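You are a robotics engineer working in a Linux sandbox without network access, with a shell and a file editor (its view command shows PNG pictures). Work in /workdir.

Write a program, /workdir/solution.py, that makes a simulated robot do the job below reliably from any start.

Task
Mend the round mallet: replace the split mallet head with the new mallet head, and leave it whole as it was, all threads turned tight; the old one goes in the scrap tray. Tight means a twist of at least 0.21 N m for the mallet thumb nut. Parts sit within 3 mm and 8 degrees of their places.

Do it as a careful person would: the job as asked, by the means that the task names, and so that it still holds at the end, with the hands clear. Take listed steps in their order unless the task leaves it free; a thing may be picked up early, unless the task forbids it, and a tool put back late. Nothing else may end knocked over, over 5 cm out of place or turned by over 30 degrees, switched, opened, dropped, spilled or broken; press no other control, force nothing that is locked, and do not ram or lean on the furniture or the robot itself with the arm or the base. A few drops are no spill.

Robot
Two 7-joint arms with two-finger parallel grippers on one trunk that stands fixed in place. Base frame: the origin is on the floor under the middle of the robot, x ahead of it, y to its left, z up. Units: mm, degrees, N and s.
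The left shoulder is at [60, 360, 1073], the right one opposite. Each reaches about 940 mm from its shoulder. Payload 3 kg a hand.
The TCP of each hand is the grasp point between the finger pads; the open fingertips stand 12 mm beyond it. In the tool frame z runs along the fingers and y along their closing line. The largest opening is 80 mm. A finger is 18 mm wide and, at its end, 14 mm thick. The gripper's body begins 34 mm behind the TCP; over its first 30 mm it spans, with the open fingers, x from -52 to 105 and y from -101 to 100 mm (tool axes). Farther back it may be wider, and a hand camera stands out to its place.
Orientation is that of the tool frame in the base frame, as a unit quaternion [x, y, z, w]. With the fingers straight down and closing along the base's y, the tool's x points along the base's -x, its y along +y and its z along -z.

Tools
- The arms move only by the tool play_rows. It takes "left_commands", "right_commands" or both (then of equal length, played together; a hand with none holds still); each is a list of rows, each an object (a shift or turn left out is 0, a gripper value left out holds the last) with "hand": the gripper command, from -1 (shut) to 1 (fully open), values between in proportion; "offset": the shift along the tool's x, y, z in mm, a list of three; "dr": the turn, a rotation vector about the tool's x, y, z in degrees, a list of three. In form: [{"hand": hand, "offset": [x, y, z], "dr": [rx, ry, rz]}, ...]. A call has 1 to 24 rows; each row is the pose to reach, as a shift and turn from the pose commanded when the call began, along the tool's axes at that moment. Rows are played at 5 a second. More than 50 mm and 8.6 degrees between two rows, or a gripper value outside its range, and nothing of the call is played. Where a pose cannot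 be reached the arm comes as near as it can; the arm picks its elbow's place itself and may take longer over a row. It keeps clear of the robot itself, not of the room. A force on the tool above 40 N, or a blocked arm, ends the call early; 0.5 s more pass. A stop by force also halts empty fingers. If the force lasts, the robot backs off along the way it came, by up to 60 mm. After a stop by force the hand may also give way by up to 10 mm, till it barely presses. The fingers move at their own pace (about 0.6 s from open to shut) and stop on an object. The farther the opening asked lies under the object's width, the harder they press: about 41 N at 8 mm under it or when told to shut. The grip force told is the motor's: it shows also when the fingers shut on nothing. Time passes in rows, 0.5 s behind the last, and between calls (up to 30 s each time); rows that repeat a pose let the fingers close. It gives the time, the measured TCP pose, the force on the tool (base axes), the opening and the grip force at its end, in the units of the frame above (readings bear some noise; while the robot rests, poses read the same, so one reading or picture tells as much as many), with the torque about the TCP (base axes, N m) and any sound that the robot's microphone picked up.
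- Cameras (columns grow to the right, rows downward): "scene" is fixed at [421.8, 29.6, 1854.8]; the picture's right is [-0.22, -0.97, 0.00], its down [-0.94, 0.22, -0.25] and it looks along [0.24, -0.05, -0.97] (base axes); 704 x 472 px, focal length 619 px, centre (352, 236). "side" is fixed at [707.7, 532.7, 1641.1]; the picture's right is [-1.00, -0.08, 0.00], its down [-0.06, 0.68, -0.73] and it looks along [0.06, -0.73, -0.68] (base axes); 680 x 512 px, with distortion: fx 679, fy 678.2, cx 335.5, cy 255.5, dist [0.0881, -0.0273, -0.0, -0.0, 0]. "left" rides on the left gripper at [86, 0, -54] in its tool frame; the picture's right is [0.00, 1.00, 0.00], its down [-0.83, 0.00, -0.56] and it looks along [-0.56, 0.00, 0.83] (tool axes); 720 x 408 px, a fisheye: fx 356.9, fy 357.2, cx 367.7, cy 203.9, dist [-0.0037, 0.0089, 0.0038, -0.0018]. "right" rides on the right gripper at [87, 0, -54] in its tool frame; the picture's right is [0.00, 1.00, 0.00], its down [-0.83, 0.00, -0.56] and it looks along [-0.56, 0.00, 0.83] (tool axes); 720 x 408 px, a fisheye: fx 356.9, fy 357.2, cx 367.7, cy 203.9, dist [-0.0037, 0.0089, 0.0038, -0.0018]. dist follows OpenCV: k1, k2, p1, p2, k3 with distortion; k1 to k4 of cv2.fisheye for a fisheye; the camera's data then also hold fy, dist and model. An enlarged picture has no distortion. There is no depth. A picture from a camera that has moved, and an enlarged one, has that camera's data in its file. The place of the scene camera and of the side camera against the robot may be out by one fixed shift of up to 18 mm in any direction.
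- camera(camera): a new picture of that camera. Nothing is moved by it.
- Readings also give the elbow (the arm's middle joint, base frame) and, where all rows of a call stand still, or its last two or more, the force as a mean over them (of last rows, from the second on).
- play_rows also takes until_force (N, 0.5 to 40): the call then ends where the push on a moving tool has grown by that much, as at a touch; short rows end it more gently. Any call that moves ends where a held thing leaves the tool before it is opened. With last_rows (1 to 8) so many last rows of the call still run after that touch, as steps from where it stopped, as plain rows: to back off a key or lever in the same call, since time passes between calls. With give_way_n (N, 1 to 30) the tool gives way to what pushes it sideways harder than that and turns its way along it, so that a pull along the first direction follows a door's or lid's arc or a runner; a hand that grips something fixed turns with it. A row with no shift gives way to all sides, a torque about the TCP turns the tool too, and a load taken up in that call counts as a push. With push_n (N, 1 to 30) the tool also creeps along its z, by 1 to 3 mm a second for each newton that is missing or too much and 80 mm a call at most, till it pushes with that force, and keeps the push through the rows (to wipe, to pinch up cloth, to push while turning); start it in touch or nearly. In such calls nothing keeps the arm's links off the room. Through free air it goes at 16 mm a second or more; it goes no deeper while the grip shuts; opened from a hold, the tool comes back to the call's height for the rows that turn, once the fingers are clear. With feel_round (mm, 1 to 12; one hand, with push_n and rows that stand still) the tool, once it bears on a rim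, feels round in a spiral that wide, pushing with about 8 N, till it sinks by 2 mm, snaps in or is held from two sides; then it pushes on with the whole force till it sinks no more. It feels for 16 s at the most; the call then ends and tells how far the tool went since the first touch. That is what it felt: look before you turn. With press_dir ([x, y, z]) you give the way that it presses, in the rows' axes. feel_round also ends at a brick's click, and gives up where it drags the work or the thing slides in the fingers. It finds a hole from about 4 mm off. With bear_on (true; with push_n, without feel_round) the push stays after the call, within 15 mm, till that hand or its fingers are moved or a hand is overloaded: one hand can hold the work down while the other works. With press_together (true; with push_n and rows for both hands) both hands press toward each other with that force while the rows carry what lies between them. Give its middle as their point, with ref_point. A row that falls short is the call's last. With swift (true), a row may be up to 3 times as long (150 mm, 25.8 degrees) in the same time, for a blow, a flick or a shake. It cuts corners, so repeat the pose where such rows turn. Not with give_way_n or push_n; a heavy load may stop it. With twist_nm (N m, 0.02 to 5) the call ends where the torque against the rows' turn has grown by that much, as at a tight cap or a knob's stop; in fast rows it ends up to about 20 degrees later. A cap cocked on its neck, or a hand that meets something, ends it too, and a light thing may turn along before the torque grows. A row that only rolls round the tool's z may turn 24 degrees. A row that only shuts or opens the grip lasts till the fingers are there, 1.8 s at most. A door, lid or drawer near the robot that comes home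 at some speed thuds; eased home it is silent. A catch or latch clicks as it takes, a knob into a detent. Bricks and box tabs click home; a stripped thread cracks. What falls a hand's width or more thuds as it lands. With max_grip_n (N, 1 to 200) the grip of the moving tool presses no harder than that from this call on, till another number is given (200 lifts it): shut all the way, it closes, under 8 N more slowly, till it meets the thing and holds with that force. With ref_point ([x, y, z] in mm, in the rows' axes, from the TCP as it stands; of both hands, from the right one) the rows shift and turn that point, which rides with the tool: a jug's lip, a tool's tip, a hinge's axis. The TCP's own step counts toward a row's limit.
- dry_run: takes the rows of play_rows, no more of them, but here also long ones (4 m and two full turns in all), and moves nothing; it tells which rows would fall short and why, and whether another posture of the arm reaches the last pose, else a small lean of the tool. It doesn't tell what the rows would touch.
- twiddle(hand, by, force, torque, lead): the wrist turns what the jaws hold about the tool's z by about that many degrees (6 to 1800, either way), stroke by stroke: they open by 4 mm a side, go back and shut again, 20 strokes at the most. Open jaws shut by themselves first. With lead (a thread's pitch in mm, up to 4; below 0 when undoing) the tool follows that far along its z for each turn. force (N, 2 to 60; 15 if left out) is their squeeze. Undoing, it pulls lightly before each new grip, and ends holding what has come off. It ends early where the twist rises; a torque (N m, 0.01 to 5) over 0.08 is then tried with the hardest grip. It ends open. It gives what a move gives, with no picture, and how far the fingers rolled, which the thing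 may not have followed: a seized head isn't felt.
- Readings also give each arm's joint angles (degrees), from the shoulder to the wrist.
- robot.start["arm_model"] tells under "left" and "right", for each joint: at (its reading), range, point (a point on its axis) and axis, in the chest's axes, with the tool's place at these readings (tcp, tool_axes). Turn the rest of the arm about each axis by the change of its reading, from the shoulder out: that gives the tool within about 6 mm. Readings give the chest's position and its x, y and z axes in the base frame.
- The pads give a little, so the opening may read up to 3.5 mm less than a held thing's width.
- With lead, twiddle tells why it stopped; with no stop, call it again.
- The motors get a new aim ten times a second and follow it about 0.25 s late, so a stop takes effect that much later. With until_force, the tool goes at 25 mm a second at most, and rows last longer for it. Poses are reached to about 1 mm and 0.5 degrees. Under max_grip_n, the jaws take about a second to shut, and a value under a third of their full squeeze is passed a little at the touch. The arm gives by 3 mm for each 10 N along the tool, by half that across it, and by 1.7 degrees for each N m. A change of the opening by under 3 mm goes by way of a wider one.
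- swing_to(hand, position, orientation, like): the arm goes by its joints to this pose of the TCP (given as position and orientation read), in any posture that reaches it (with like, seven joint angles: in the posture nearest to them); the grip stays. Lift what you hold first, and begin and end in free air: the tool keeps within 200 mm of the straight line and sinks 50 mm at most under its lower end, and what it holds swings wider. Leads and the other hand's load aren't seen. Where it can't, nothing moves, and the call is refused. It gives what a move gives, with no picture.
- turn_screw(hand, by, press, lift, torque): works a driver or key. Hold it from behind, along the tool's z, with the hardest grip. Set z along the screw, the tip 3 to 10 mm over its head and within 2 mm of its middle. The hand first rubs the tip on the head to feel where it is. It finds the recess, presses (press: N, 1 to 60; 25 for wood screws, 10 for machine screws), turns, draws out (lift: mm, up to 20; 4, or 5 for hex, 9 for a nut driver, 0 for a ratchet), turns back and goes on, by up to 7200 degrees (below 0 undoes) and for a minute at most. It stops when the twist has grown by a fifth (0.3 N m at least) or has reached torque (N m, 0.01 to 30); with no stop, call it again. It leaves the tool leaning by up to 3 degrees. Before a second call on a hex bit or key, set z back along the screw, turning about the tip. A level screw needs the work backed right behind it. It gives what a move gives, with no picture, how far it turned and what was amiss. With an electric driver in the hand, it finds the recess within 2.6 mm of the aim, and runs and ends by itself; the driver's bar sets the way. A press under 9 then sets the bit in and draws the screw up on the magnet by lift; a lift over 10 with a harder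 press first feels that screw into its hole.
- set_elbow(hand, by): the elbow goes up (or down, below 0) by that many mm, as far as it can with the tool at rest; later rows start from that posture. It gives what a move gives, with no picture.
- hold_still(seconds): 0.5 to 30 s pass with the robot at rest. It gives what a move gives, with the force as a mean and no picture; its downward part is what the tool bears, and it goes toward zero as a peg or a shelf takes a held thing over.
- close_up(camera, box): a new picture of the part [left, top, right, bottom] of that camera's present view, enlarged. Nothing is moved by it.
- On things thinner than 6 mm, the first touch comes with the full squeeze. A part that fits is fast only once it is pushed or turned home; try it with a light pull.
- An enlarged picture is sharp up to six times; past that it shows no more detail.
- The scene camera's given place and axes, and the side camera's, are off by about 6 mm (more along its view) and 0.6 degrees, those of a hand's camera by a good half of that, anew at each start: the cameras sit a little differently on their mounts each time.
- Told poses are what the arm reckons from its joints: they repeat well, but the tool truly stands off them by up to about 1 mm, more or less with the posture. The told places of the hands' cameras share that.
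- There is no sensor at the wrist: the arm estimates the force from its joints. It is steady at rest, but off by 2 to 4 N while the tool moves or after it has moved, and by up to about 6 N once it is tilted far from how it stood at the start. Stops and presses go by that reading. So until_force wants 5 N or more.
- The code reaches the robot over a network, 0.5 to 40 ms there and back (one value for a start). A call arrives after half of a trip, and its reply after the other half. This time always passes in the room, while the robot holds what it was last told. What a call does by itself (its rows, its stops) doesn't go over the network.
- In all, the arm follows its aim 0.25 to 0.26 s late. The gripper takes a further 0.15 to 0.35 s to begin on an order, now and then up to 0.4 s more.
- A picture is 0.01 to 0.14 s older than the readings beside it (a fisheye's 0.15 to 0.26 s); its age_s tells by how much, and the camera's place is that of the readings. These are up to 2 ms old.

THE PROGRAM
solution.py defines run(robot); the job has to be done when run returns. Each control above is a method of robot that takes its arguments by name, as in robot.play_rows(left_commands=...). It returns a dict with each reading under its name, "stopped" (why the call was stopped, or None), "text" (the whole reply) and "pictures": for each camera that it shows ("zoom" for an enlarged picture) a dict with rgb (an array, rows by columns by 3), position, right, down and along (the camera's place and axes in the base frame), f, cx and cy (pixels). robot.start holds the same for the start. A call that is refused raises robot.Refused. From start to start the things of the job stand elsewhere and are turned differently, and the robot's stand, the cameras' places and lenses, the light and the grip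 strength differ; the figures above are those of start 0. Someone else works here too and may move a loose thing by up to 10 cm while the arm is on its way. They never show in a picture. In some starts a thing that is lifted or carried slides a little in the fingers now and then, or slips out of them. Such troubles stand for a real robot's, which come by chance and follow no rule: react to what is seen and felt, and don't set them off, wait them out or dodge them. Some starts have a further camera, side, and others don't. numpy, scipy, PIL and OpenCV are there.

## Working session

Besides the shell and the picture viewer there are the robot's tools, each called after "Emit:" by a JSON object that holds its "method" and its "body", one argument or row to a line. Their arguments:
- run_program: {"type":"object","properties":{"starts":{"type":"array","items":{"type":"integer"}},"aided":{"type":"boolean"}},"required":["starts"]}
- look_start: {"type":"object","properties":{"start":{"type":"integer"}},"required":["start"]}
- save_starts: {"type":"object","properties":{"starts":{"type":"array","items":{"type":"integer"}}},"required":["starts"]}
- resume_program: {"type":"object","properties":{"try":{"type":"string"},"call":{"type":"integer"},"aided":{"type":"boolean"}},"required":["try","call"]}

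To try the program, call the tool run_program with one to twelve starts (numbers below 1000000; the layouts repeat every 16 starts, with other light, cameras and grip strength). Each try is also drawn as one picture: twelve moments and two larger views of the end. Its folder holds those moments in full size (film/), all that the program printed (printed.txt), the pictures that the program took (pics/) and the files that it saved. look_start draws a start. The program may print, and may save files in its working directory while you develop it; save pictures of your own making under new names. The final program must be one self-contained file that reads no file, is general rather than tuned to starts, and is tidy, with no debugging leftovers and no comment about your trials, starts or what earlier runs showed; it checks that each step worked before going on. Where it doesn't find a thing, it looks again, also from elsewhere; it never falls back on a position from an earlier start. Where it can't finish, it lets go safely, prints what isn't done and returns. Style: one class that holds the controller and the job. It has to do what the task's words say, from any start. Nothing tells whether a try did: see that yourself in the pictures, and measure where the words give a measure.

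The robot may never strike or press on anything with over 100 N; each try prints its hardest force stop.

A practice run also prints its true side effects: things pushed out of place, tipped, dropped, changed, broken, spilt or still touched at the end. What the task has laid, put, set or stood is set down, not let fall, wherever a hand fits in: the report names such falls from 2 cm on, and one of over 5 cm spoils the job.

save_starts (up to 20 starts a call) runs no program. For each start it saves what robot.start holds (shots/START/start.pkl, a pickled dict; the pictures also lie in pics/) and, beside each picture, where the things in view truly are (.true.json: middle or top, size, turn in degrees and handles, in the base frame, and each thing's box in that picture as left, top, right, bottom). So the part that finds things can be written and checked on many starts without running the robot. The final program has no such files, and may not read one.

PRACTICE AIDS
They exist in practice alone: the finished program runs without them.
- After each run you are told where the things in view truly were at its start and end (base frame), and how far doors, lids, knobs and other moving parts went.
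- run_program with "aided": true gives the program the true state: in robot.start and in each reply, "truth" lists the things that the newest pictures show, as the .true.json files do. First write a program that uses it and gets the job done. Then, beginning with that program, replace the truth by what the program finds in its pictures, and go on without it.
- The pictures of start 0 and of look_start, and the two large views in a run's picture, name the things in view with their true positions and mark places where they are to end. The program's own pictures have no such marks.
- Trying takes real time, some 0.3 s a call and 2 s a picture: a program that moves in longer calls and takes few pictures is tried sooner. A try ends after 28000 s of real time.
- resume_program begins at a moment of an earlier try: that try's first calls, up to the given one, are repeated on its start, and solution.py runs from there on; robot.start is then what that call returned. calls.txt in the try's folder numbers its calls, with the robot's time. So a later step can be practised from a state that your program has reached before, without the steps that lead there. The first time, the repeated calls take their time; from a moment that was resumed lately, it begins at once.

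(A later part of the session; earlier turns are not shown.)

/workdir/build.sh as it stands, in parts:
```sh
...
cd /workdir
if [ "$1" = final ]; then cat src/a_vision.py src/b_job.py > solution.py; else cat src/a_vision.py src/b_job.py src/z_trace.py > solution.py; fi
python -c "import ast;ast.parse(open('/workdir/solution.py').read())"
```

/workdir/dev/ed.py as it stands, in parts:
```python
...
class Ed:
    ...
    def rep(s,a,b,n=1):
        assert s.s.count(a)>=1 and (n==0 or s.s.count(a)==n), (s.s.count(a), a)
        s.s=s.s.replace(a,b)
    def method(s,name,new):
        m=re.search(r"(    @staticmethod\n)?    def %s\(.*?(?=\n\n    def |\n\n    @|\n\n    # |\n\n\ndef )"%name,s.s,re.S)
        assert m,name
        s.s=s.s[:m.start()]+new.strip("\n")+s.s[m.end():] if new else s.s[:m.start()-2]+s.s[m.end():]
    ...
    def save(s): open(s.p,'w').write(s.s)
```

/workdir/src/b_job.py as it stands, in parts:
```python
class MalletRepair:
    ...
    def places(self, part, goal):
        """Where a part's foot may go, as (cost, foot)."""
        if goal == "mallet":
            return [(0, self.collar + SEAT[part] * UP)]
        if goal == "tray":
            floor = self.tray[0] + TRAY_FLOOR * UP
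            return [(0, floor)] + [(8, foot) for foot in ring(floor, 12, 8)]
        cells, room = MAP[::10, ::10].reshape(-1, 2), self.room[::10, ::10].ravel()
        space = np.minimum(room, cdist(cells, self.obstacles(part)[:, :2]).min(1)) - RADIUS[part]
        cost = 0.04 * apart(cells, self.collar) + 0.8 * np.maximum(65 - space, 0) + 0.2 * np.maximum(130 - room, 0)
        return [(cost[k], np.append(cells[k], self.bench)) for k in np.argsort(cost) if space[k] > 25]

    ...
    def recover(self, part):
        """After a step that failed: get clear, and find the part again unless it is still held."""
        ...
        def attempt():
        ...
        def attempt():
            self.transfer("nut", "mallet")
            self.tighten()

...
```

```bash
cd /workdir && cat src/a_vision.py
```

```text
"""Mend the round mallet: swap the split head for the new one and tighten the thumb nut.

Every part is a turned piece. It is spotted by its colour, and then placed exactly by laying
the outline of its section on the edges in a picture. Units: mm, degrees, N and N m.
"""
from contextlib import suppress
from functools import partial
from itertools import pairwise

import cv2
import numpy as np
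from scipy.spatial.distance import cdist
from scipy.spatial.transform import Rotation

UP = np.array([0.0, 0.0, 1.0])

# Half sections of the parts, as (radius, height over the part's foot).
HEAD = [(8.4, 2.8), (25.2, 2.8), (28.6, 58.3), (22.1, 58.3), (22.1, 70.3), (20.6, 72), (8.4, 72)]
SECTION = {
    "handle": [(0, -6), (18, -6), (18, 0), (8.1, 0), (8.1, 62.5), (5, 65.5), (4.05, 65.5),
               (4.05, 97.4), (3.05, 99), (0, 99)],
    "split head": HEAD,
    "new head": HEAD,
    "hoop": [(22.4, 0.8), (28.5, 0.8), (28.5, 11.8), (27.1, 13.5), (22.4, 13.5)],
    "washer": [(4.4, 0.9), (21.25, 0.9), (21.25, 8.9), (17.2, 12), (4.4, 12)],
    "nut": [(4.3, 0), (9, 0), (9, 4), (15.05, 4), (15.05, 12.7), (14.25, 14), (4.3, 14)],
}
RADIUS = {part: max(r for r, _ in section) for part, section in SECTION.items()}
HEIGHT = {part: max(z for _, z in section) for part, section in SECTION.items()}
STUD_TIP = [np.array([(0, 86), (4.05, 86), *SECTION["handle"][-3:]], float)]

# Heights on the mallet count from the top of the handle's collar.
SEAT = {"handle": 0, "split head": 0, "new head": 0, "hoop": 58, "washer": 72, "nut": 84}
SEAT_PLAY = 3
BENCH_BELOW_COLLAR = 116
BLOCK_RADIUS, BLOCK_HEIGHT = 52, 50
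TRAY_SIZE, TRAY_FLOOR = (110, 130, 30), 4

# The nut's thread: its pitch, and how far over its seat the nut comes free.
PITCH, THREAD = 1.25, 8.1

# The twist that a tight nut bears, and by how much the arm's estimate of it may run ahead.
TIGHT, TWIST_NOISE = 0.21, 0.07

# Where a part is gripped: the lowest height that the fingertips may reach, and its width there.
GRIP = {"split head": (58.3, 44.2), "new head": (58.3, 44.2), "hoop": (0, 57), "washer": (0, 42), "nut": (0, 30)}
OPENING = {part: 2 * RADIUS[part] + 18 for part in GRIP}

# The push that counts as a touch, and where a part is aimed in turn if it catches on the stud:
# (ahead, aside) as the hand's camera sees it, which judges distance worst.
TOUCH = 7
AIMS = [(0, 0), (1.2, 0), (-1.2, 0), (0.6, 1), (-0.6, -1), (-0.6, 1), (0.6, -1), (2.4, 0), (-2.4, 0)]

# The leans of the tool that are tried where a hand cannot come straight down.
LEANS = (0, -8, 8, -15, 15, -22, 22, -30, 30)

# The arms. SENSE tells which way the last joint runs when the tool rolls about its z.
SENSE = {"left": -1, "right": 1}
ROLL_RANGE, EASY_ROLLS = (-188, 100), range(-165, 90, 15)
UPPER_ARM, FOREARM, WRIST_OFFSET, TOOL_LENGTH = 327, 393, 88, 207
FULL_STRETCH = 705
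FINGERTIP = 12.4
HAND_BOX = ((-52, -101, -100), (105, 101, -34))
ELBOW_PLAY = 12
REST_JOINTS = [-10, -32, -10, 122, -5, 89, -18]
FOREARM_BALLS = [(384, 0, 65), (320, 0, 60), (260, 5, 58), (200, 40, 48), (150, 72, 36), (100, 85, 36),
                 (50, 88, 42), (0, 85, 50), (0, 25, 56), (0, -12, 56)]

# Colours against that of the bench: hue as (log R/G, log G/B), its spread, log G, its spread.
BRASS = ((0.11, 0.82), 0.17, -0.3, 1.1)
COLOUR = {
    "bench": ((0.02, 0.01), 0.11, -0.15, 0.8),
    "tray": ((-0.42, -0.45), 0.13, -0.6, 1.1),
    "split head": ((-0.09, -0.10), 0.12, -0.78, 0.58),
    "new head": ((0.40, 0.16), 0.14, -0.9, 0.9),
    "washer": ((-0.20, -0.22), 0.08, 0.0, 0.9),
    "hoop": BRASS,
    "nut": BRASS,
}

# How clear the edges under a part's outline are at least when the part is there.
CLEAR = {"handle": 0.33, "split head": 0.35, "new head": 0.39, "hoop": 0.45, "washer": 0.45, "nut": 0.47}
CONVINCING = 0.18

# What a thing looks like: level rings (height, inner radius, outer radius, weight) that have its
# colour where the weight is positive and lack it where the weight is negative.
HEAD_RINGS = [(72, 10, 20, 0.5), (8, 0, 22, 0.5), (36, 44, 56, -0.9)]
RINGS = {
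    "mallet": [(98, 5, 14, 0.5), (71, 23, 28, 0.5), (84, 17, 21, -0.3), (71, 34, 42, -0.8)],
    "split head": HEAD_RINGS,
    "new head": HEAD_RINGS,
    "hoop": [(13, 23, 28, 1.0), (7, 0, 14, -0.6), (7, 36, 44, -0.8)],
    "washer": [(12, 6, 17, 1.0), (6, 28, 36, -0.9)],
    "nut": [(14, 5, 14, 1.0), (8, 22, 30, -1.0)],
}

# The map of the work place: cells of CELL mm over the reach of the arms.
CELL = 2.5
MAP = np.stack(np.meshgrid(np.arange(350, 1100, CELL), np.arange(-560, 560, CELL), indexing="ij"), -1)


def unit(v):
    return v / (np.linalg.norm(v, axis=-1, keepdims=True) + 1e-12)


def apart(a, b):
    """Level distance between points."""
    return np.linalg.norm(np.asarray(a)[..., :2] - np.asarray(b)[..., :2], axis=-1)


def turn_between(a, b):
    """The least rotation that takes direction a to direction b."""
    normal = np.cross(a, b)
    hinge = unit(normal) if normal.any() else np.array([1.0, 0.0, 0.0])
    return Rotation.from_rotvec(hinge * np.arctan2(np.linalg.norm(normal), a @ b)).as_matrix()


def ring(centre, radius, count=16):
    angle = np.linspace(0, 2 * np.pi, count, endpoint=False)
    return centre + radius * np.stack([np.cos(angle), np.sin(angle), 0 * angle], -1)


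def project(pic, points):
    """Pixels (column, row) at which a picture shows points of the base frame."""
    c = (points - pic["position"]) @ np.array([pic["right"], pic["down"], pic["along"]]).T
    if pic.get("model") == "fisheye":
        r = np.hypot(c[..., 0], c[..., 1]) + 1e-9
        angle = np.arctan2(r, c[..., 2])
        s = angle * np.polyval([*pic["dist"][::-1], 1], angle ** 2) / r
    else:
        s = 1 / np.maximum(c[..., 2], 1.0)
        if pic.get("model"):
            k1, k2, _, _, k3 = pic["dist"]
            s = s * np.polyval([k3, k2, k1, 1], np.minimum((c[..., :2] ** 2).sum(-1) * s * s, 1.0))
    return np.stack([pic["cx"] + pic["f"] * c[..., 0] * s,
                     pic["cy"] + pic.get("fy", pic["f"]) * c[..., 1] * s], -1)


def sample(image, pixels):
    """Values of an image at an array of pixels, 0 outside it."""
    grid = pixels.reshape(len(pixels), -1, 2).astype(np.float32)
    return cv2.remap(image, grid, None, cv2.INTER_LINEAR).reshape(*pixels.shape[:-1], *image.shape[2:])


def tints(rgb):
    log = np.log(cv2.GaussianBlur(rgb.astype(np.float32), (0, 0), 0.8) + 4)
    return np.stack([log[..., 0] - log[..., 1], log[..., 1] - log[..., 2], log[..., 1]], -1)


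def warmest(t):
    """The warmest of the frequent, wooden colours among some tints."""
    warmth = t[:, 0] + t[:, 1]
    wood = (abs(t[:, 0] - t[:, 1]) < 0.15) & (warmth < 0.8)
    if wood.any():
        t, warmth = t[wood], warmth[wood]
    level = np.percentile(warmth, 88, method="nearest")
    for _ in range(4):
        alike = abs(warmth - level) < 0.08
        level = np.median(warmth[alike])
    return np.median(t[alike], axis=0)


def bench_tint(rgb):
    """The bench's colour under this camera and light: the warmest of the large, light areas."""
    t = tints(rgb).reshape(-1, 3)[::7]
    return warmest(t[t[:, 2] >= np.percentile(t[:, 2], 35)])


def likeness(pic, thing, shade=0.0):
    """How well each pixel has the colour of a thing, paler, stronger or in so much shade, from 0 to 1."""
    hue, hue_spread, light, light_spread = COLOUR[thing]
    seen = pic["tints"]
    strength = np.clip(seen[..., :2] @ hue / np.dot(hue, hue), 0.65, 1.3)
    distance = (((seen[..., :2] - strength[..., None] * hue) / hue_spread) ** 2).sum(-1)
    distance += ((seen[..., 2] - np.clip(seen[..., 2], light - shade, light)) / light_spread) ** 2
    return (1 / (1 + distance ** 2)).astype(np.float32)


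def from_above(pic, image, z):
    """An image of a picture laid out on the map, for things at height z."""
    return sample(image, project(pic, np.dstack([MAP, np.full(MAP.shape[:2], z)])))


def cells_in(pic, z):
    """The cells of the map that a picture takes in at height z."""
    return from_above(pic, np.ones(pic["rgb"].shape[:2], np.float32), z) > 0.99


def kernel_cells(reach):
    steps = np.arange(-int(reach / CELL) - 1, int(reach / CELL) + 2) * CELL
    return np.stack(np.meshgrid(steps, steps, indexing="ij"), -1)


def mean_over(image, mask):
    return cv2.filter2D(image, -1, (mask / mask.sum()).astype(np.float32), borderType=cv2.BORDER_CONSTANT)


def ring_scores(pic, image, rings, z):
    """For each cell of the map, how well a thing with its foot there at height z fits the colours."""
    score = 0
    for height, inner, outer, weight in rings:
        r = np.linalg.norm(kernel_cells(outer), axis=-1)
        score = score + weight * mean_over(from_above(pic, image, z + height), (r >= inner) & (r <= outer))
    return score


def peaks(score, z, count, least):
    """The best separate cells of a map of scores, as (score, point)."""
    found, score = [], score.copy()
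    while len(found) < count and score.max() > least:
        cell = np.unravel_index(score.argmax(), score.shape)
        found.append((score[cell], np.append(MAP[cell], z)))
        score[apart(MAP, MAP[cell]) < 35] = 0
    return found


def tray_in(pic, bench, allowed):
    """The best fit of a blue rectangle among the allowed cells, as (score, middle, yaw)."""
    blue = from_above(pic, likeness(pic, "tray"), bench + TRAY_SIZE[2] / 2)
    cells, best = kernel_cells(110), (0.0, None, 0.0)
    for yaw in range(0, 180, 6):
        along = cells @ Rotation.from_euler("z", yaw, degrees=True).as_matrix()[:2, :2]
        outside = (np.abs(along) - np.array(TRAY_SIZE[:2]) / 2).max(-1)
        score = allowed * (mean_over(blue, (outside < 0) & (outside > -20))
                           - mean_over(blue, (outside > 2) & (outside < 16)))
        for value, middle in peaks(score, bench, 1, best[0]):
            best = (value, middle, yaw)
    return best


def tray_points(middle, yaw):
    """Points on the tray's rim, and points under its floor."""
    steps = np.linspace(-0.5, 0.5, 9)
    points = np.array([(x, y, 1 if 0.5 in (abs(x), abs(y)) else -1) for x in steps for y in steps])
    return middle + points * TRAY_SIZE @ rotation(yaw * UP).T


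def solid(parts):
    """Sections of parts as they sit on the mallet, or of one part on its own foot."""
    return [np.array(SECTION[part], float) + [0, SEAT[part] - SEAT[parts[0]]] for part in parts]


def outline(shape, eye, arc=4.0, per_arc=5):
    """Short arcs of the rims and flanks of a turned shape that can be seen from a point.

    All in the shape's own frame; gives points and tangents as (arcs, per_arc, 3).
    """
    points, tangents = [], []
    distance, bearing = np.hypot(eye[0], eye[1]), np.arctan2(eye[1], eye[0])
    inside_arc = (np.arange(per_arc) + 0.5) / per_arc
    body = np.zeros((600, 160), np.uint8)
    for section in shape:
        cv2.fillPoly(body, [np.round((section + [0, 20]) * 4).astype(np.int32)], 1)
        for (r, z), (r2, z2) in zip(section, np.roll(section, -1, 0)):
            if r > 0:
                count = max(14, int(2 * np.pi * r / arc))
                a = bearing + 2 * np.pi * (np.arange(count)[:, None] + inside_arc) / count
                points.append(np.stack([r * np.cos(a), r * np.sin(a), z + 0 * a], -1))
                tangents.append(np.stack([-np.sin(a), np.cos(a), 0 * a], -1))
            if z2 - z < 3:
                continue
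            graze = (r + (r2 - r) / (z2 - z) * (eye[2] - z)) / max(distance, 1e-6)
            if abs(graze) < 1:
                count = max(1, int((z2 - z) / arc))
                share = (np.arange(count)[:, None] + inside_arc)[..., None] / count
                for a in bearing + np.arccos(graze) * np.array([1, -1]):
                    low, high = np.array([[r, r, z], [r2, r2, z2]]) * [np.cos(a), np.sin(a), 1]
                    points.append(low + share * (high - low))
                    tangents.append(np.broadcast_to(unit(high - low), points[-1].shape))
    points, tangents = np.concatenate(points), np.concatenate(tangents)
    ends = points[:, [0, -1], None]
    rays = ends + unit(eye - ends) * np.r_[np.arange(0.3, 6, 0.4), np.arange(6, 110, 2.0)][:, None]
    columns = np.minimum(np.hypot(rays[..., 0], rays[..., 1]) * 4 + 0.5, 159).astype(int)
    rows = np.clip((rays[..., 2] + 20) * 4 + 0.5, 0, 599).astype(int)
    seen = ~cv2.erode(body, np.ones((3, 3), np.uint8))[rows, columns].any(axis=(1, 2))
    return points[seen], tangents[seen]


def in_view(pic, points):
    """Which points lie in the picture, behind neither the fingers nor what they hold."""
    pixels = project(pic, points)
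    free = pic.get("free", np.ones(pic["rgb"].shape[:2], np.float32))
    seen = sample(free, pixels) > 0.99
    if "tool" in pic:
        tcp, axes, opening = pic["tool"]
        local, eye = (points - tcp) @ axes, (pic["position"] - tcp) @ axes
        rays = local[..., None, :] + (eye - local)[..., None, :] * np.linspace(0, 0.9, 50)[:, None]
        beside = np.abs(rays[..., 1]) - opening / 2
        seen &= ~((np.abs(rays[..., 0]) < 11) & (rays[..., 2] < 13) & (beside > -1.5) & (beside < 28)).any(-1)
    return seen


def fit(pic, shape, foot, axis=UP, shift=3.0, tilt=0.0):
    """Lay the outline of a shape on the edges in a picture.

    shift (one value or x, y, z) and tilt tell how far off the given pose may be. Trial poses are
    drawn round the best one so far, ever closer and against ever sharper edges. Gives the foot,
    the axis, and how clear the edges under the outline are, from 0 to 1.
    """
    random = np.random.default_rng(0)
    doubt = np.r_[np.broadcast_to(shift, 3), tilt, tilt] + 1e-6
    moved, top, clearness = np.zeros(5), max(s[:, 1].max() for s in shape), 0.0
    offsets = np.arange(-41, 42)
    for blur in np.geomspace(max(doubt.max() / 4, 0.3), 0.06, 9):
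        axes, pivot = turn_between(UP, axis), foot + top * axis
        points, tangents = outline(shape, (pic["position"] - foot) @ axes)
        points, tangents = foot + points @ axes.T, tangents @ axes.T
        seen = in_view(pic, points[:, [0, -1]]).all(1)
        if seen.sum() < 15:
            return foot, axis, 0.0
        points, tangents, middles = points[seen], tangents[seen], points[seen][:, 2]
        pixels = project(pic, points)
        normals = unit(project(pic, points + 0.1 * tangents) - pixels)[..., ::-1] * [1, -1]
        per_mm = np.linalg.norm(project(pic, pivot + pic["right"]) - project(pic, pivot))
        step = max(0.7, blur * per_mm / 2)
        tone = cv2.GaussianBlur(pic["tone"], (0, 0), max(0.7, step * 0.6))
        across = sample(tone, pixels[:, :, None] + normals[:, :, None] * step * offsets[:, None]).mean(1)
        edge = np.linalg.norm(across[:, 2:] - across[:, :-2], axis=-1)
        edge = edge / (edge + 0.12)
        motions = [*np.eye(3), *(np.radians(np.cross(e, middles - pivot)) for e in axes.T[:2])]
        gain = np.array([((project(pic, middles + 0.1 * m) - pixels[:, 2]) * normals[:, 2]).sum(-1)
                         for m in motions]) * 10 / step
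        stiffness = gain @ gain.T / len(edge) * (step / per_mm / blur / 4) ** 2 + np.diag(doubt ** -2)
        trials = random.normal(size=(3000, 5)) @ np.linalg.inv(np.linalg.cholesky(stiffness))
        trials *= random.uniform(0.1, 1, (3000, 1))
        spots = np.stack(np.broadcast_arrays(trials @ gain + 40, np.arange(len(edge))), -1)
        scores = sample(edge, spots).mean(1)
        best = np.argsort(0.004 * (((moved + trials) / doubt) ** 2).sum(1) - scores)[:12]
        near = best[np.abs((trials[best] - trials[best[0]]) @ gain).mean(1) < 2]
        change, clearness = trials[near].mean(0), scores[best[0]]
        axis = Rotation.from_rotvec(axes[:, :2] @ change[3:], degrees=True).apply(axis)
        foot, moved = pivot + change[:3] - top * axis, moved + change
    return foot, axis, float(clearness)


def best_fit(pic, shape, guesses, shift, tilt=0.0):
    """The clearest of the fits from several guesses at (foot, axis); upright wins a near tie."""
    fits = [fit(pic, shape, foot, axis, shift, tilt) for foot, axis in guesses]
    return max(fits, key=lambda found: found[2] + 0.015 * found[1][2])


def has_colour(pic, part, foot, axis=UP):
    """Whether the picture shows the part's colour where the part would be in this pose."""
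    points = ring(HEIGHT[part] / 2 * UP, (SECTION[part][-1][0] + RADIUS[part]) / 2, 24)
    points = foot + points @ turn_between(UP, axis).T + 3 * UP
    points = points[in_view(pic, points)]
    return len(points) > 0 and sample(likeness(pic, part, shade=0.7), project(pic, points)).mean() > 0.25


def lies(axis):
    return abs(axis[2]) < 0.6


def under(part, foot, axis):
    """The point under a part's middle that is level with its lowest edge."""
    radii, heights = np.transpose(SECTION[part])
    lowest = (heights * axis[2] - radii * np.linalg.norm(axis[:2])).min() if abs(axis[2]) < 1 else \
        min(0, HEIGHT[part] * axis[2])
    return foot + np.append(axis[:2] * HEIGHT[part] / 2, lowest)


def grasp_point(part, foot, axis, upright):
    """The TCP at which to grip a part: the fingertips' lowest corner stays just clear of what is under it."""
    middle = foot + axis * HEIGHT[part] / 2
    if lies(axis):
        return middle
    return middle + (GRIP[part][0] - HEIGHT[part] / 2 + 1.5 - FINGERTIP * upright[2] + 9 * abs(upright[0])) * UP


def rotation(vector):
    return Rotation.from_rotvec(vector, degrees=True).as_matrix()


def turn_of(matrix):
    return Rotation.from_matrix(matrix).as_rotvec(degrees=True)


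def bearing_of(v):
    return np.degrees(np.arctan2(v[1], v[0]))


def other_hand(hand):
    return "left" if hand == "right" else "right"


def frame(x, z):
    """Axes with this z, and their x as near to this one as can be."""
    y = unit(np.cross(z, x))
    return np.stack([np.cross(y, z), y, z], -1)


def tool_axes(yaw, upright=-UP):
    """Axes of a tool that faces this way, leant so that its own direction `upright` points up."""
    axes = rotation(yaw * UP) @ np.diag([-1.0, 1.0, -1.0])
    return turn_between(axes @ upright, UP) @ axes


def wrist_of(shoulder, tcp, axes):
    """The wrist's middle, the forearm's direction and the wrist's axis, with the elbow up."""
    flange, forearm = tcp - TOOL_LENGTH * axes[:, 2], unit(shoulder - tcp)
    for _ in range(3):
        hinge = unit(np.cross(axes[:, 2], forearm))
        wrist = flange + WRIST_OFFSET * np.cross(hinge, axes[:, 2])
        back, span = unit(shoulder - wrist), np.linalg.norm(shoulder - wrist)
        bend = np.arccos(min(1, (FOREARM ** 2 + span ** 2 - UPPER_ARM ** 2) / (2 * FOREARM * span))) + 0.2
        forearm = np.cos(bend) * back + np.sin(bend) * unit(UP - back[2] * back)
    return wrist, forearm, hinge


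def stretch_of(shoulder, tcp, axes):
    return np.linalg.norm(wrist_of(shoulder, tcp, axes)[0] - shoulder)


def box_distance(points, low, high):
    beyond = np.maximum(low - points, points - high)
    return (np.linalg.norm(np.maximum(beyond, 0), axis=1) + np.minimum(beyond.max(1), 0)).min(initial=np.inf)


def clearance(shoulder, tcp, axes, opening, points, bench):
    """The least distance from fingers, hand, wrist and forearm to any of the points, or hand to bench."""
    wrist, forearm, hinge = wrist_of(shoulder, tcp, axes)
    inward = hinge * np.sign(shoulder[1])
    balls = [(wrist + back * forearm + side * inward, radius + ELBOW_PLAY) for back, side, radius in FOREARM_BALLS]
    balls += [(tcp - back * axes[:, 2], 55) for back in (128, 170, 205, 245)]
    centres, radii = map(np.array, zip(*balls))
    local, span = (points - tcp) @ axes, opening / 2 + 24
    return min((cdist(points, centres) - radii).min(initial=np.inf), box_distance(local, *HAND_BOX),
               box_distance(local, (-10, -span, -34), (10, span, FINGERTIP)),
               tcp[2] + (HAND_BOX * axes[2]).min(0).sum() - bench)


def column(foot, radius, height):
    """Points on an upright cylinder."""
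    return np.concatenate([np.vstack([foot + z * UP, ring(foot + z * UP, radius, 12)])
                           for z in np.arange(height, 0, -18)])


def opened(cells, radius):
    """Those cells of the map that discs of this radius can cover without covering any others."""
    disc = np.linalg.norm(kernel_cells(radius), axis=-1) <= radius
    return cv2.morphologyEx(cells.astype(np.uint8), cv2.MORPH_OPEN, disc.astype(np.uint8)) > 0


def patch_at(cells, where):
    """The connected patch of cells that covers most of some other cells."""
    count, labels = cv2.connectedComponents(cells.astype(np.uint8), connectivity=4)
    return labels == 1 + np.bincount(labels[where], minlength=count + 1)[1:].argmax()


def steepness(pic):
    """How sharply the picture changes at each pixel; light and shade fade gently, outlines do not."""
    tone = cv2.GaussianBlur(pic["tone"], (0, 0), 1.0)
    return np.sqrt((cv2.Sobel(tone, -1, 1, 0) ** 2 + cv2.Sobel(tone, -1, 0, 1) ** 2).mean(-1)) / 8
```

```bash
cd /workdir && cat src/z_trace.py dev/ed.py; cat src/y_drop.py
```

```text
# ---- development trace
import time as _time, functools as _ft
_log = open("trace.txt", "w"); _n = [0]; _job = [None]; _depth = [0]
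np.set_printoptions(precision=1, suppress=True, linewidth=250)
def _p(*a):
    print("%6.1f" % _job[0].state["time_s"], " " * _depth[0], *a, file=_log, flush=True)
def _s(v):
    if isinstance(v, dict): return "pic"
    if isinstance(v, np.ndarray): return str(v) if v.size < 4 else ("yaw%.0f/lean%.1f" % (bearing_of(-v[:, 0]), np.degrees(np.arccos(min(1, -v[2, 2])))) if v.shape == (3, 3) else "arr")
    if isinstance(v, (tuple, list)): return "(" + ",".join(_s(x) for x in v[:4]) + ")"
    return "%.2f" % v if isinstance(v, float) else str(v)
_fit = fit
def fit(pic, shape, foot, axis=UP, shift=3.0, tilt=0.0):
    f, a, e = _fit(pic, shape, foot, axis, shift, tilt)
    _p("fit#%d" % pic["n"], len(shape), f, "d", f - foot, *(("tilt", np.degrees(a[:2])) if tilt else ()), "e%.2f" % e)
    im = pic.setdefault("draw", pic["rgb"][:, :, ::-1].copy()); A = turn_between(UP, a)
    for u in project(pic, f + outline(shape, (pic["position"] - f) @ A)[0][:, 2] @ A.T):
        if np.abs(u).max() < 5000: cv2.circle(im, (int(u[0]), int(u[1])), 2, (0, 255, 0), -1)
    cv2.imwrite("f%03d.jpg" % pic["n"], im, [1, 80])
    return f, a, e
_hc = has_colour
def has_colour(pic, part, foot, axis=UP):
    q = foot + ring(HEIGHT[part] / 2 * UP, (SECTION[part][-1][0] + RADIUS[part]) / 2, 24) @ turn_between(UP, axis).T + 3 * UP
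    q = q[in_view(pic, q)]
    if len(q): _p("colour#%d" % pic["n"], pic["camera"], part, "%.2f" % sample(likeness(pic, part, 0.7), project(pic, q)).mean(), np.median(sample(pic["tints"], project(pic, q)), 0).round(2).tolist().__repr__()[:0] + " ".join("%.2f" % v for v in np.median(sample(pic["tints"], project(pic, q)), 0)))
    return _hc(pic, part, foot, axis)
def _wrap(name):
    old = getattr(MalletRepair, name)
    def new(self, *a, **k):
        _job[0] = self; _p(">", name, *map(_s, a)); _depth[0] += 1; t = _time.process_time()
        try: r = old(self, *a, **k)
        except Exception as e:
            _p("!!", name, repr(e)); raise
        finally: _depth[0] -= 1
        if r is not None: _p("<", name, _s(r), *(["cpu%.1f" % (_time.process_time() - t)] if _time.process_time() - t > 1 else []))
        return r
    setattr(MalletRepair, name, new)
for _m in "calibrate spot_mallet see_top look_round plan pick carry set_down slide_on recover transfer unscrew lift_off check_tray put_aside tighten is_tight stroke survey feel_to hand_over meeting_point take_over look_at".split(): _wrap(_m)
_see_top = MalletRepair.see_top
def _st(self, *a, **k):
    r = _see_top(self, *a, **k); _p("   raised %.2f" % self.raised, "collar", self.collar); return r
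MalletRepair.see_top = _st
_play = MalletRepair.play
def _play2(self, rows, opening=None, **k):
    _job[0] = self; r = _play(self, rows, opening, **k); st = self.state; h = self.hand
    extra = [l[:140] for l in st["text"].split("\n") if not l.startswith(("left", "right", "chest", "time_s", "stops so", "hardest", "stopped in row")) or l.startswith("stopped") and "as was asked" not in l]
    if k or r or extra or len(rows) == 1 and opening is not None or abs(st[h + "_joint angles"][2]) > 90:
        _p(" play", h[0], len(rows), k or "", np.array(st[h + "_position"]), "F", np.array(st[h + "_force"]), "Tz", st[h + "_torque"][2], "w", st[h + "_gripper_width"], "g", st[h + "_finger_force"], "q", np.round(st[h + "_joint angles"]).astype(int), extra or "")
    return r
MalletRepair.play = _play2
class _Spy:
    def __init__(s, r): s.r = r; s.truth = None; s.calls = 0
    def __getattr__(s, n):
        f = getattr(s.r, n)
        if n not in ("camera", "close_up", "play_rows", "set_elbow", "swing_to"): return f
        def g(**k):
            rep = f(**k); s.calls += 1
            if n in ("camera", "close_up"): s.truth = rep.get("truth")
            elif n != "play_rows": _p(" ", n, np.round(rep[k["hand"] + "_joint angles"]).astype(int))
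            return rep
        return g
_pic = MalletRepair.picture
def _pic2(self, camera, around=None):
    _job[0] = self; p = _pic(self, camera, around); _n[0] += 1; p["n"] = _n[0]
    T = [(t["name"][:3] + t["name"].split()[-1][:3], t["centre"][:2], t["foot_top_z"][0], *([t["tilt"]] if t["tilt"] else [])) for t in self.robot.truth or [] if any(w in t["name"] for w in ("head", "hoop", "washer", "nut", "handle")) and "foot_top_z" in t]
    _p("pic#%d" % _n[0], "call", self.robot.calls, camera, "zoom" if around is not None else "wide", str(T).replace(".0", "").replace("'", "").replace(", ", ",") if T and around is not None else "")
    if around is None: cv2.imwrite("f%03d.jpg" % _n[0], p["rgb"][:, :, ::-1], [1, 85])
    return p
MalletRepair.picture = _pic2
import pickle as _pk
_tr = MalletRepair.transfer
def _tr2(self, *a):
    d = {k: v for k, v in self.__dict__.items() if k not in ("robot", "state")}
    d["lens"] = {c: dict(p, rgb=np.zeros(p["rgb"].shape[:2] + (0,))) for c, p in self.lens.items()}
    d["room"] = self.room.astype(np.float16)
    _pk.dump(d, open("state%03d.pkl" % self.robot.calls, "wb")); _p("STATE", self.robot.calls)
    return _tr(self, *a)
MalletRepair.transfer = _tr2
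_run = run
def run(robot):
    try: _run(_Spy(robot))
    except Exception as e:
        import traceback; traceback.print_exc(file=_log); print("CRASH", repr(e))
    j = _job[0]
    _p("END", {k: v for k, v in j.offset.items()}, j.collar, j.loose, j.tray)
import re
class Ed:
    def __init__(s,p): s.p=p; s.s=open(p).read()
    def rep(s,a,b,n=1):
        assert s.s.count(a)>=1 and (n==0 or s.s.count(a)==n), (s.s.count(a), a)
        s.s=s.s.replace(a,b)
    def method(s,name,new):
        m=re.search(r"(    @staticmethod\n)?    def %s\(.*?(?=\n\n    def |\n\n    @|\n\n    # |\n\n\ndef )"%name,s.s,re.S)
        assert m,name
        s.s=s.s[:m.start()]+new.strip("\n")+s.s[m.end():] if new else s.s[:m.start()-2]+s.s[m.end():]
    def func(s,name,new):
        m=re.search(r"^def %s\(.*?(?=\n\n\n|\n\Z)"%name,s.s,re.S|re.M)
        assert m,name
        s.s=s.s[:m.start()]+new.strip("\n")+s.s[m.end():]
    def save(s): open(s.p,'w').write(s.s)

# ---- development: let parts fall on purpose
_dropped = set()
def _drop(self):
    part = self.load[0]; _dropped.add(part)
    s = self.shoulder[self.hand]
    cells, room = MAP[::10, ::10].reshape(-1, 2), self.room[::10, ::10].ravel()
    space = np.minimum(room, cdist(cells, self.obstacles()[:, :2]).min(1)) - 0.3 * np.maximum(apart(cells, s) - 720, 0)
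    place = np.append(cells[space.argmax()], self.collar[2] + 175)
    b = bearing_of(place - s); axes = tool_axes(b + 180)
    self.travel(place, axes, within=8); self.go(place, axes, within=8)
    side = rotation(b * UP)[:, 1]
    try: self.go(place, rotation(-_TILT * side) @ axes, within=30)
    except RuntimeError as e: _p("tilt", e)
    self.play([{}, {}, {}, {}], 80); _p("DROPPED", part, place)
    self.go(place, axes, within=30)
    raise RuntimeError("dropped on purpose")
_TILT = 105
_sd = MalletRepair.set_down
def _sd2(self, goal):
    if self.load[0] not in _dropped: _drop(self)
    return _sd(self, goal)
MalletRepair.set_down = _sd2
_so = MalletRepair.slide_on
def _so2(self):
    if self.load[0] not in _dropped: _drop(self)
    return _so(self)
MalletRepair.slide_on = _so2
```

```bash
cd /workdir && cp -r src src_v6 && sed -n 280,312p src/b_job.py && python - <<'E'
import sys; sys.path.insert(0,'dev')
from ed import Ed
e=Ed('src/b_job.py')
e.method('persist','''
    @staticmethod
    def persist(attempt, recover, tries):
        """Make an attempt, and after each mishap recover and make another."""
        for count in range(1, tries + 1):
            try:
                if count > 1:
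                    recover()
                return attempt()
            except RuntimeError as mishap:
                if count == tries:
                    raise
                print(f"Trying again: {mishap}.")
''')
e.rep("0.2 * np.maximum(130 - room, 0)","0.4 * np.maximum(140 - room, 0)")
e.save()
E
./build.sh && grep -n "def persist" -A14 src/b_job.py; cat dev/p4.py | head -40
```

```text
        allowed &= ~self.hidden_by(pic, self.collar + np.arange(0, HEIGHT["handle"], 10)[:, None] * UP, 18)
        for other, point in known.items():
            allowed &= apart(MAP, point) > RADIUS[other]
        found = peaks(allowed * ring_scores(pic, likeness(pic, part), RINGS[part], self.bench), self.bench, 4, 0.3)
        if place is not None and any(apart(point, place) < 10 for _, point in found):
            return np.inf, self.loose[part]
        best = (-np.inf, None)
        for score, point in found:
            clearness, pose = self.look_at(pic["camera"], part, point)
            merit = clearness - CLEAR[part] + 0.3 * score - 0.2 * sum(apart(point, p) < 25 for p in self.misses)
            if pose and merit > best[0]:
                best = (merit, pose)
        return best

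    def look_at(self, camera, part, point):
        """Place a part that rests about here exactly; gives the clearness and its pose, or None for that."""
        pic = self.picture(camera, column(point, RADIUS[part] + 22, HEIGHT[part] + 4))
        ways, tilt = ([UP, -UP, *ring(0, 1, 12)], 8) if part == self.lost else ([UP], 0)
        guesses = [(point - under(part, 0, axis), axis) for axis in ways]
        foot, axis, clearness = best_fit(pic, solid([part]), guesses, (5, 5, 2.5), tilt)
        if abs(axis[2]) > np.cos(np.radians(8)):
            foot, axis = foot + (axis - np.sign(axis[2]) * UP) * HEIGHT[part] / 2, np.sign(axis[2]) * UP
        point = under(part, foot, axis)
        gap, ray = point[2] - self.bench - TRAY_FLOOR * self.in_tray(point), point - pic["position"]
        there = clearness > CLEAR[part] - 0.07 and abs(gap) < 12 and has_colour(pic, part, foot, axis)
        return clearness, (foot - ray * gap / ray[2], axis) if there else None

    def see_loose(self, part):
        """Whether the hand's camera finds a loose part about in its place; notes its exact pose."""
        pose = self.look_at(self.hand, part, under(part, *self.loose[part]))[1]
        if pose:
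            self.loose[part] = pose
        return bool(pose)
783:    def persist(attempt, recover, tries):
784-        """Make an attempt, and after each mishap recover and make another."""
785-        for count in range(1, tries + 1):
786-            try:
787-                if count > 1:
788-                    recover()
789-                return attempt()
790-            except RuntimeError as mishap:
791-                if count == tries:
792-                    raise
793-                print(f"Trying again: {mishap}.")
794-
795-    # The thread
796-
797-    def face_nut(self):
import sys
sys.argv=sys.argv[:1]+sys.argv[1:]
exec(open('dev/p1.py').read().split("if __name__")[0])
from multiprocessing import Pool
def one(k):
    j,p=setup(k); rng=np.random.default_rng(k); res=[]
    base=dict(j.loose); j.touched={h:966 for h in SENSE}
    for kind,part,mounted,rr,n in [('nut','nut',4,(58,110),6),('hoop','hoop',2,(70,120),6),('up','split head',1,(70,260),6),('lie','split head',1,(75,260),10)]:
        j.mounted=["handle","split head","hoop","washer","nut"][:mounted]
        c=0
        while c<n:
            j.loose=dict(base)
            a=rng.uniform(0,2*np.pi); r=rng.uniform(*rr); pt=np.append(j.collar[:2]+r*np.array([np.cos(a),np.sin(a)]),850.)
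            b=rng.uniform(0,2*np.pi); axis=np.array([np.cos(b),np.sin(b),0.06]) if kind=='lie' else UP
            axis=unit(axis) if kind=='lie' else UP
            cell=tuple(((pt[:2]-MAP[0,0])/CELL).astype(int))
            if cell[0]<0 or not j.on_bench[cell] or pt[0]<j.collar[0]-75: continue
            ob=j.obstacles(); ob=ob[(ob[:,2]<900)&(apart(ob,j.collar)>56)]
            if apart(ob,pt).min()<RADIUS[part]+(8 if kind=='lie' else 2) or j.in_tray(pt): continue
            foot=pt-under(part,0,axis); j.loose[part]=(foot,axis); c+=1
            try: h,axes=j.plan(part,foot,axis,'bench' if 'head' not in part else 'tray'); lean=-1 if h is None else np.degrees(np.arccos(min(1,-axes[2,2]))).round()
            except RuntimeError: lean=-1
            res.append((kind,r,lean,k,pt[0],pt[1],np.degrees(b),np.degrees(a)))
    return res
if __name__=='__main__':
    with Pool(2) as P: R_=sum(P.map(one,range(16)),[])
    for kind in ('nut','hoop','up','lie'):
        x=np.array([r[1:3] for r in R_ if r[0]==kind]); e=np.percentile(x[:,0],[0,25,50,75,100])
        print(kind,'ok %.2f'%(x[:,1]>=0).mean(),' '.join('r<%d:%.2f'%(b,(x[(x[:,0]>=a)&(x[:,0]<=b),1]>=0).mean()) for a,b in zip(e,e[1:])),dict(zip(*[list(map(int,v)) for v in np.unique(x[:,1],return_counts=True)])))
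    pickle.dump(R_,open('dev/p4.pkl','wb'))
    for kinds in (('nut','hoop'),('lie',)):
        x=np.array([(r[7],r[2]>=0) for r in R_ if r[0] in kinds]); b=((x[:,0]+22.5)%360//45).astype(int)
        print(kinds,' '.join('%d:%d/%d'%(45*i,x[b==i,1].sum(),(b==i).sum()) for i in range(8)))
```

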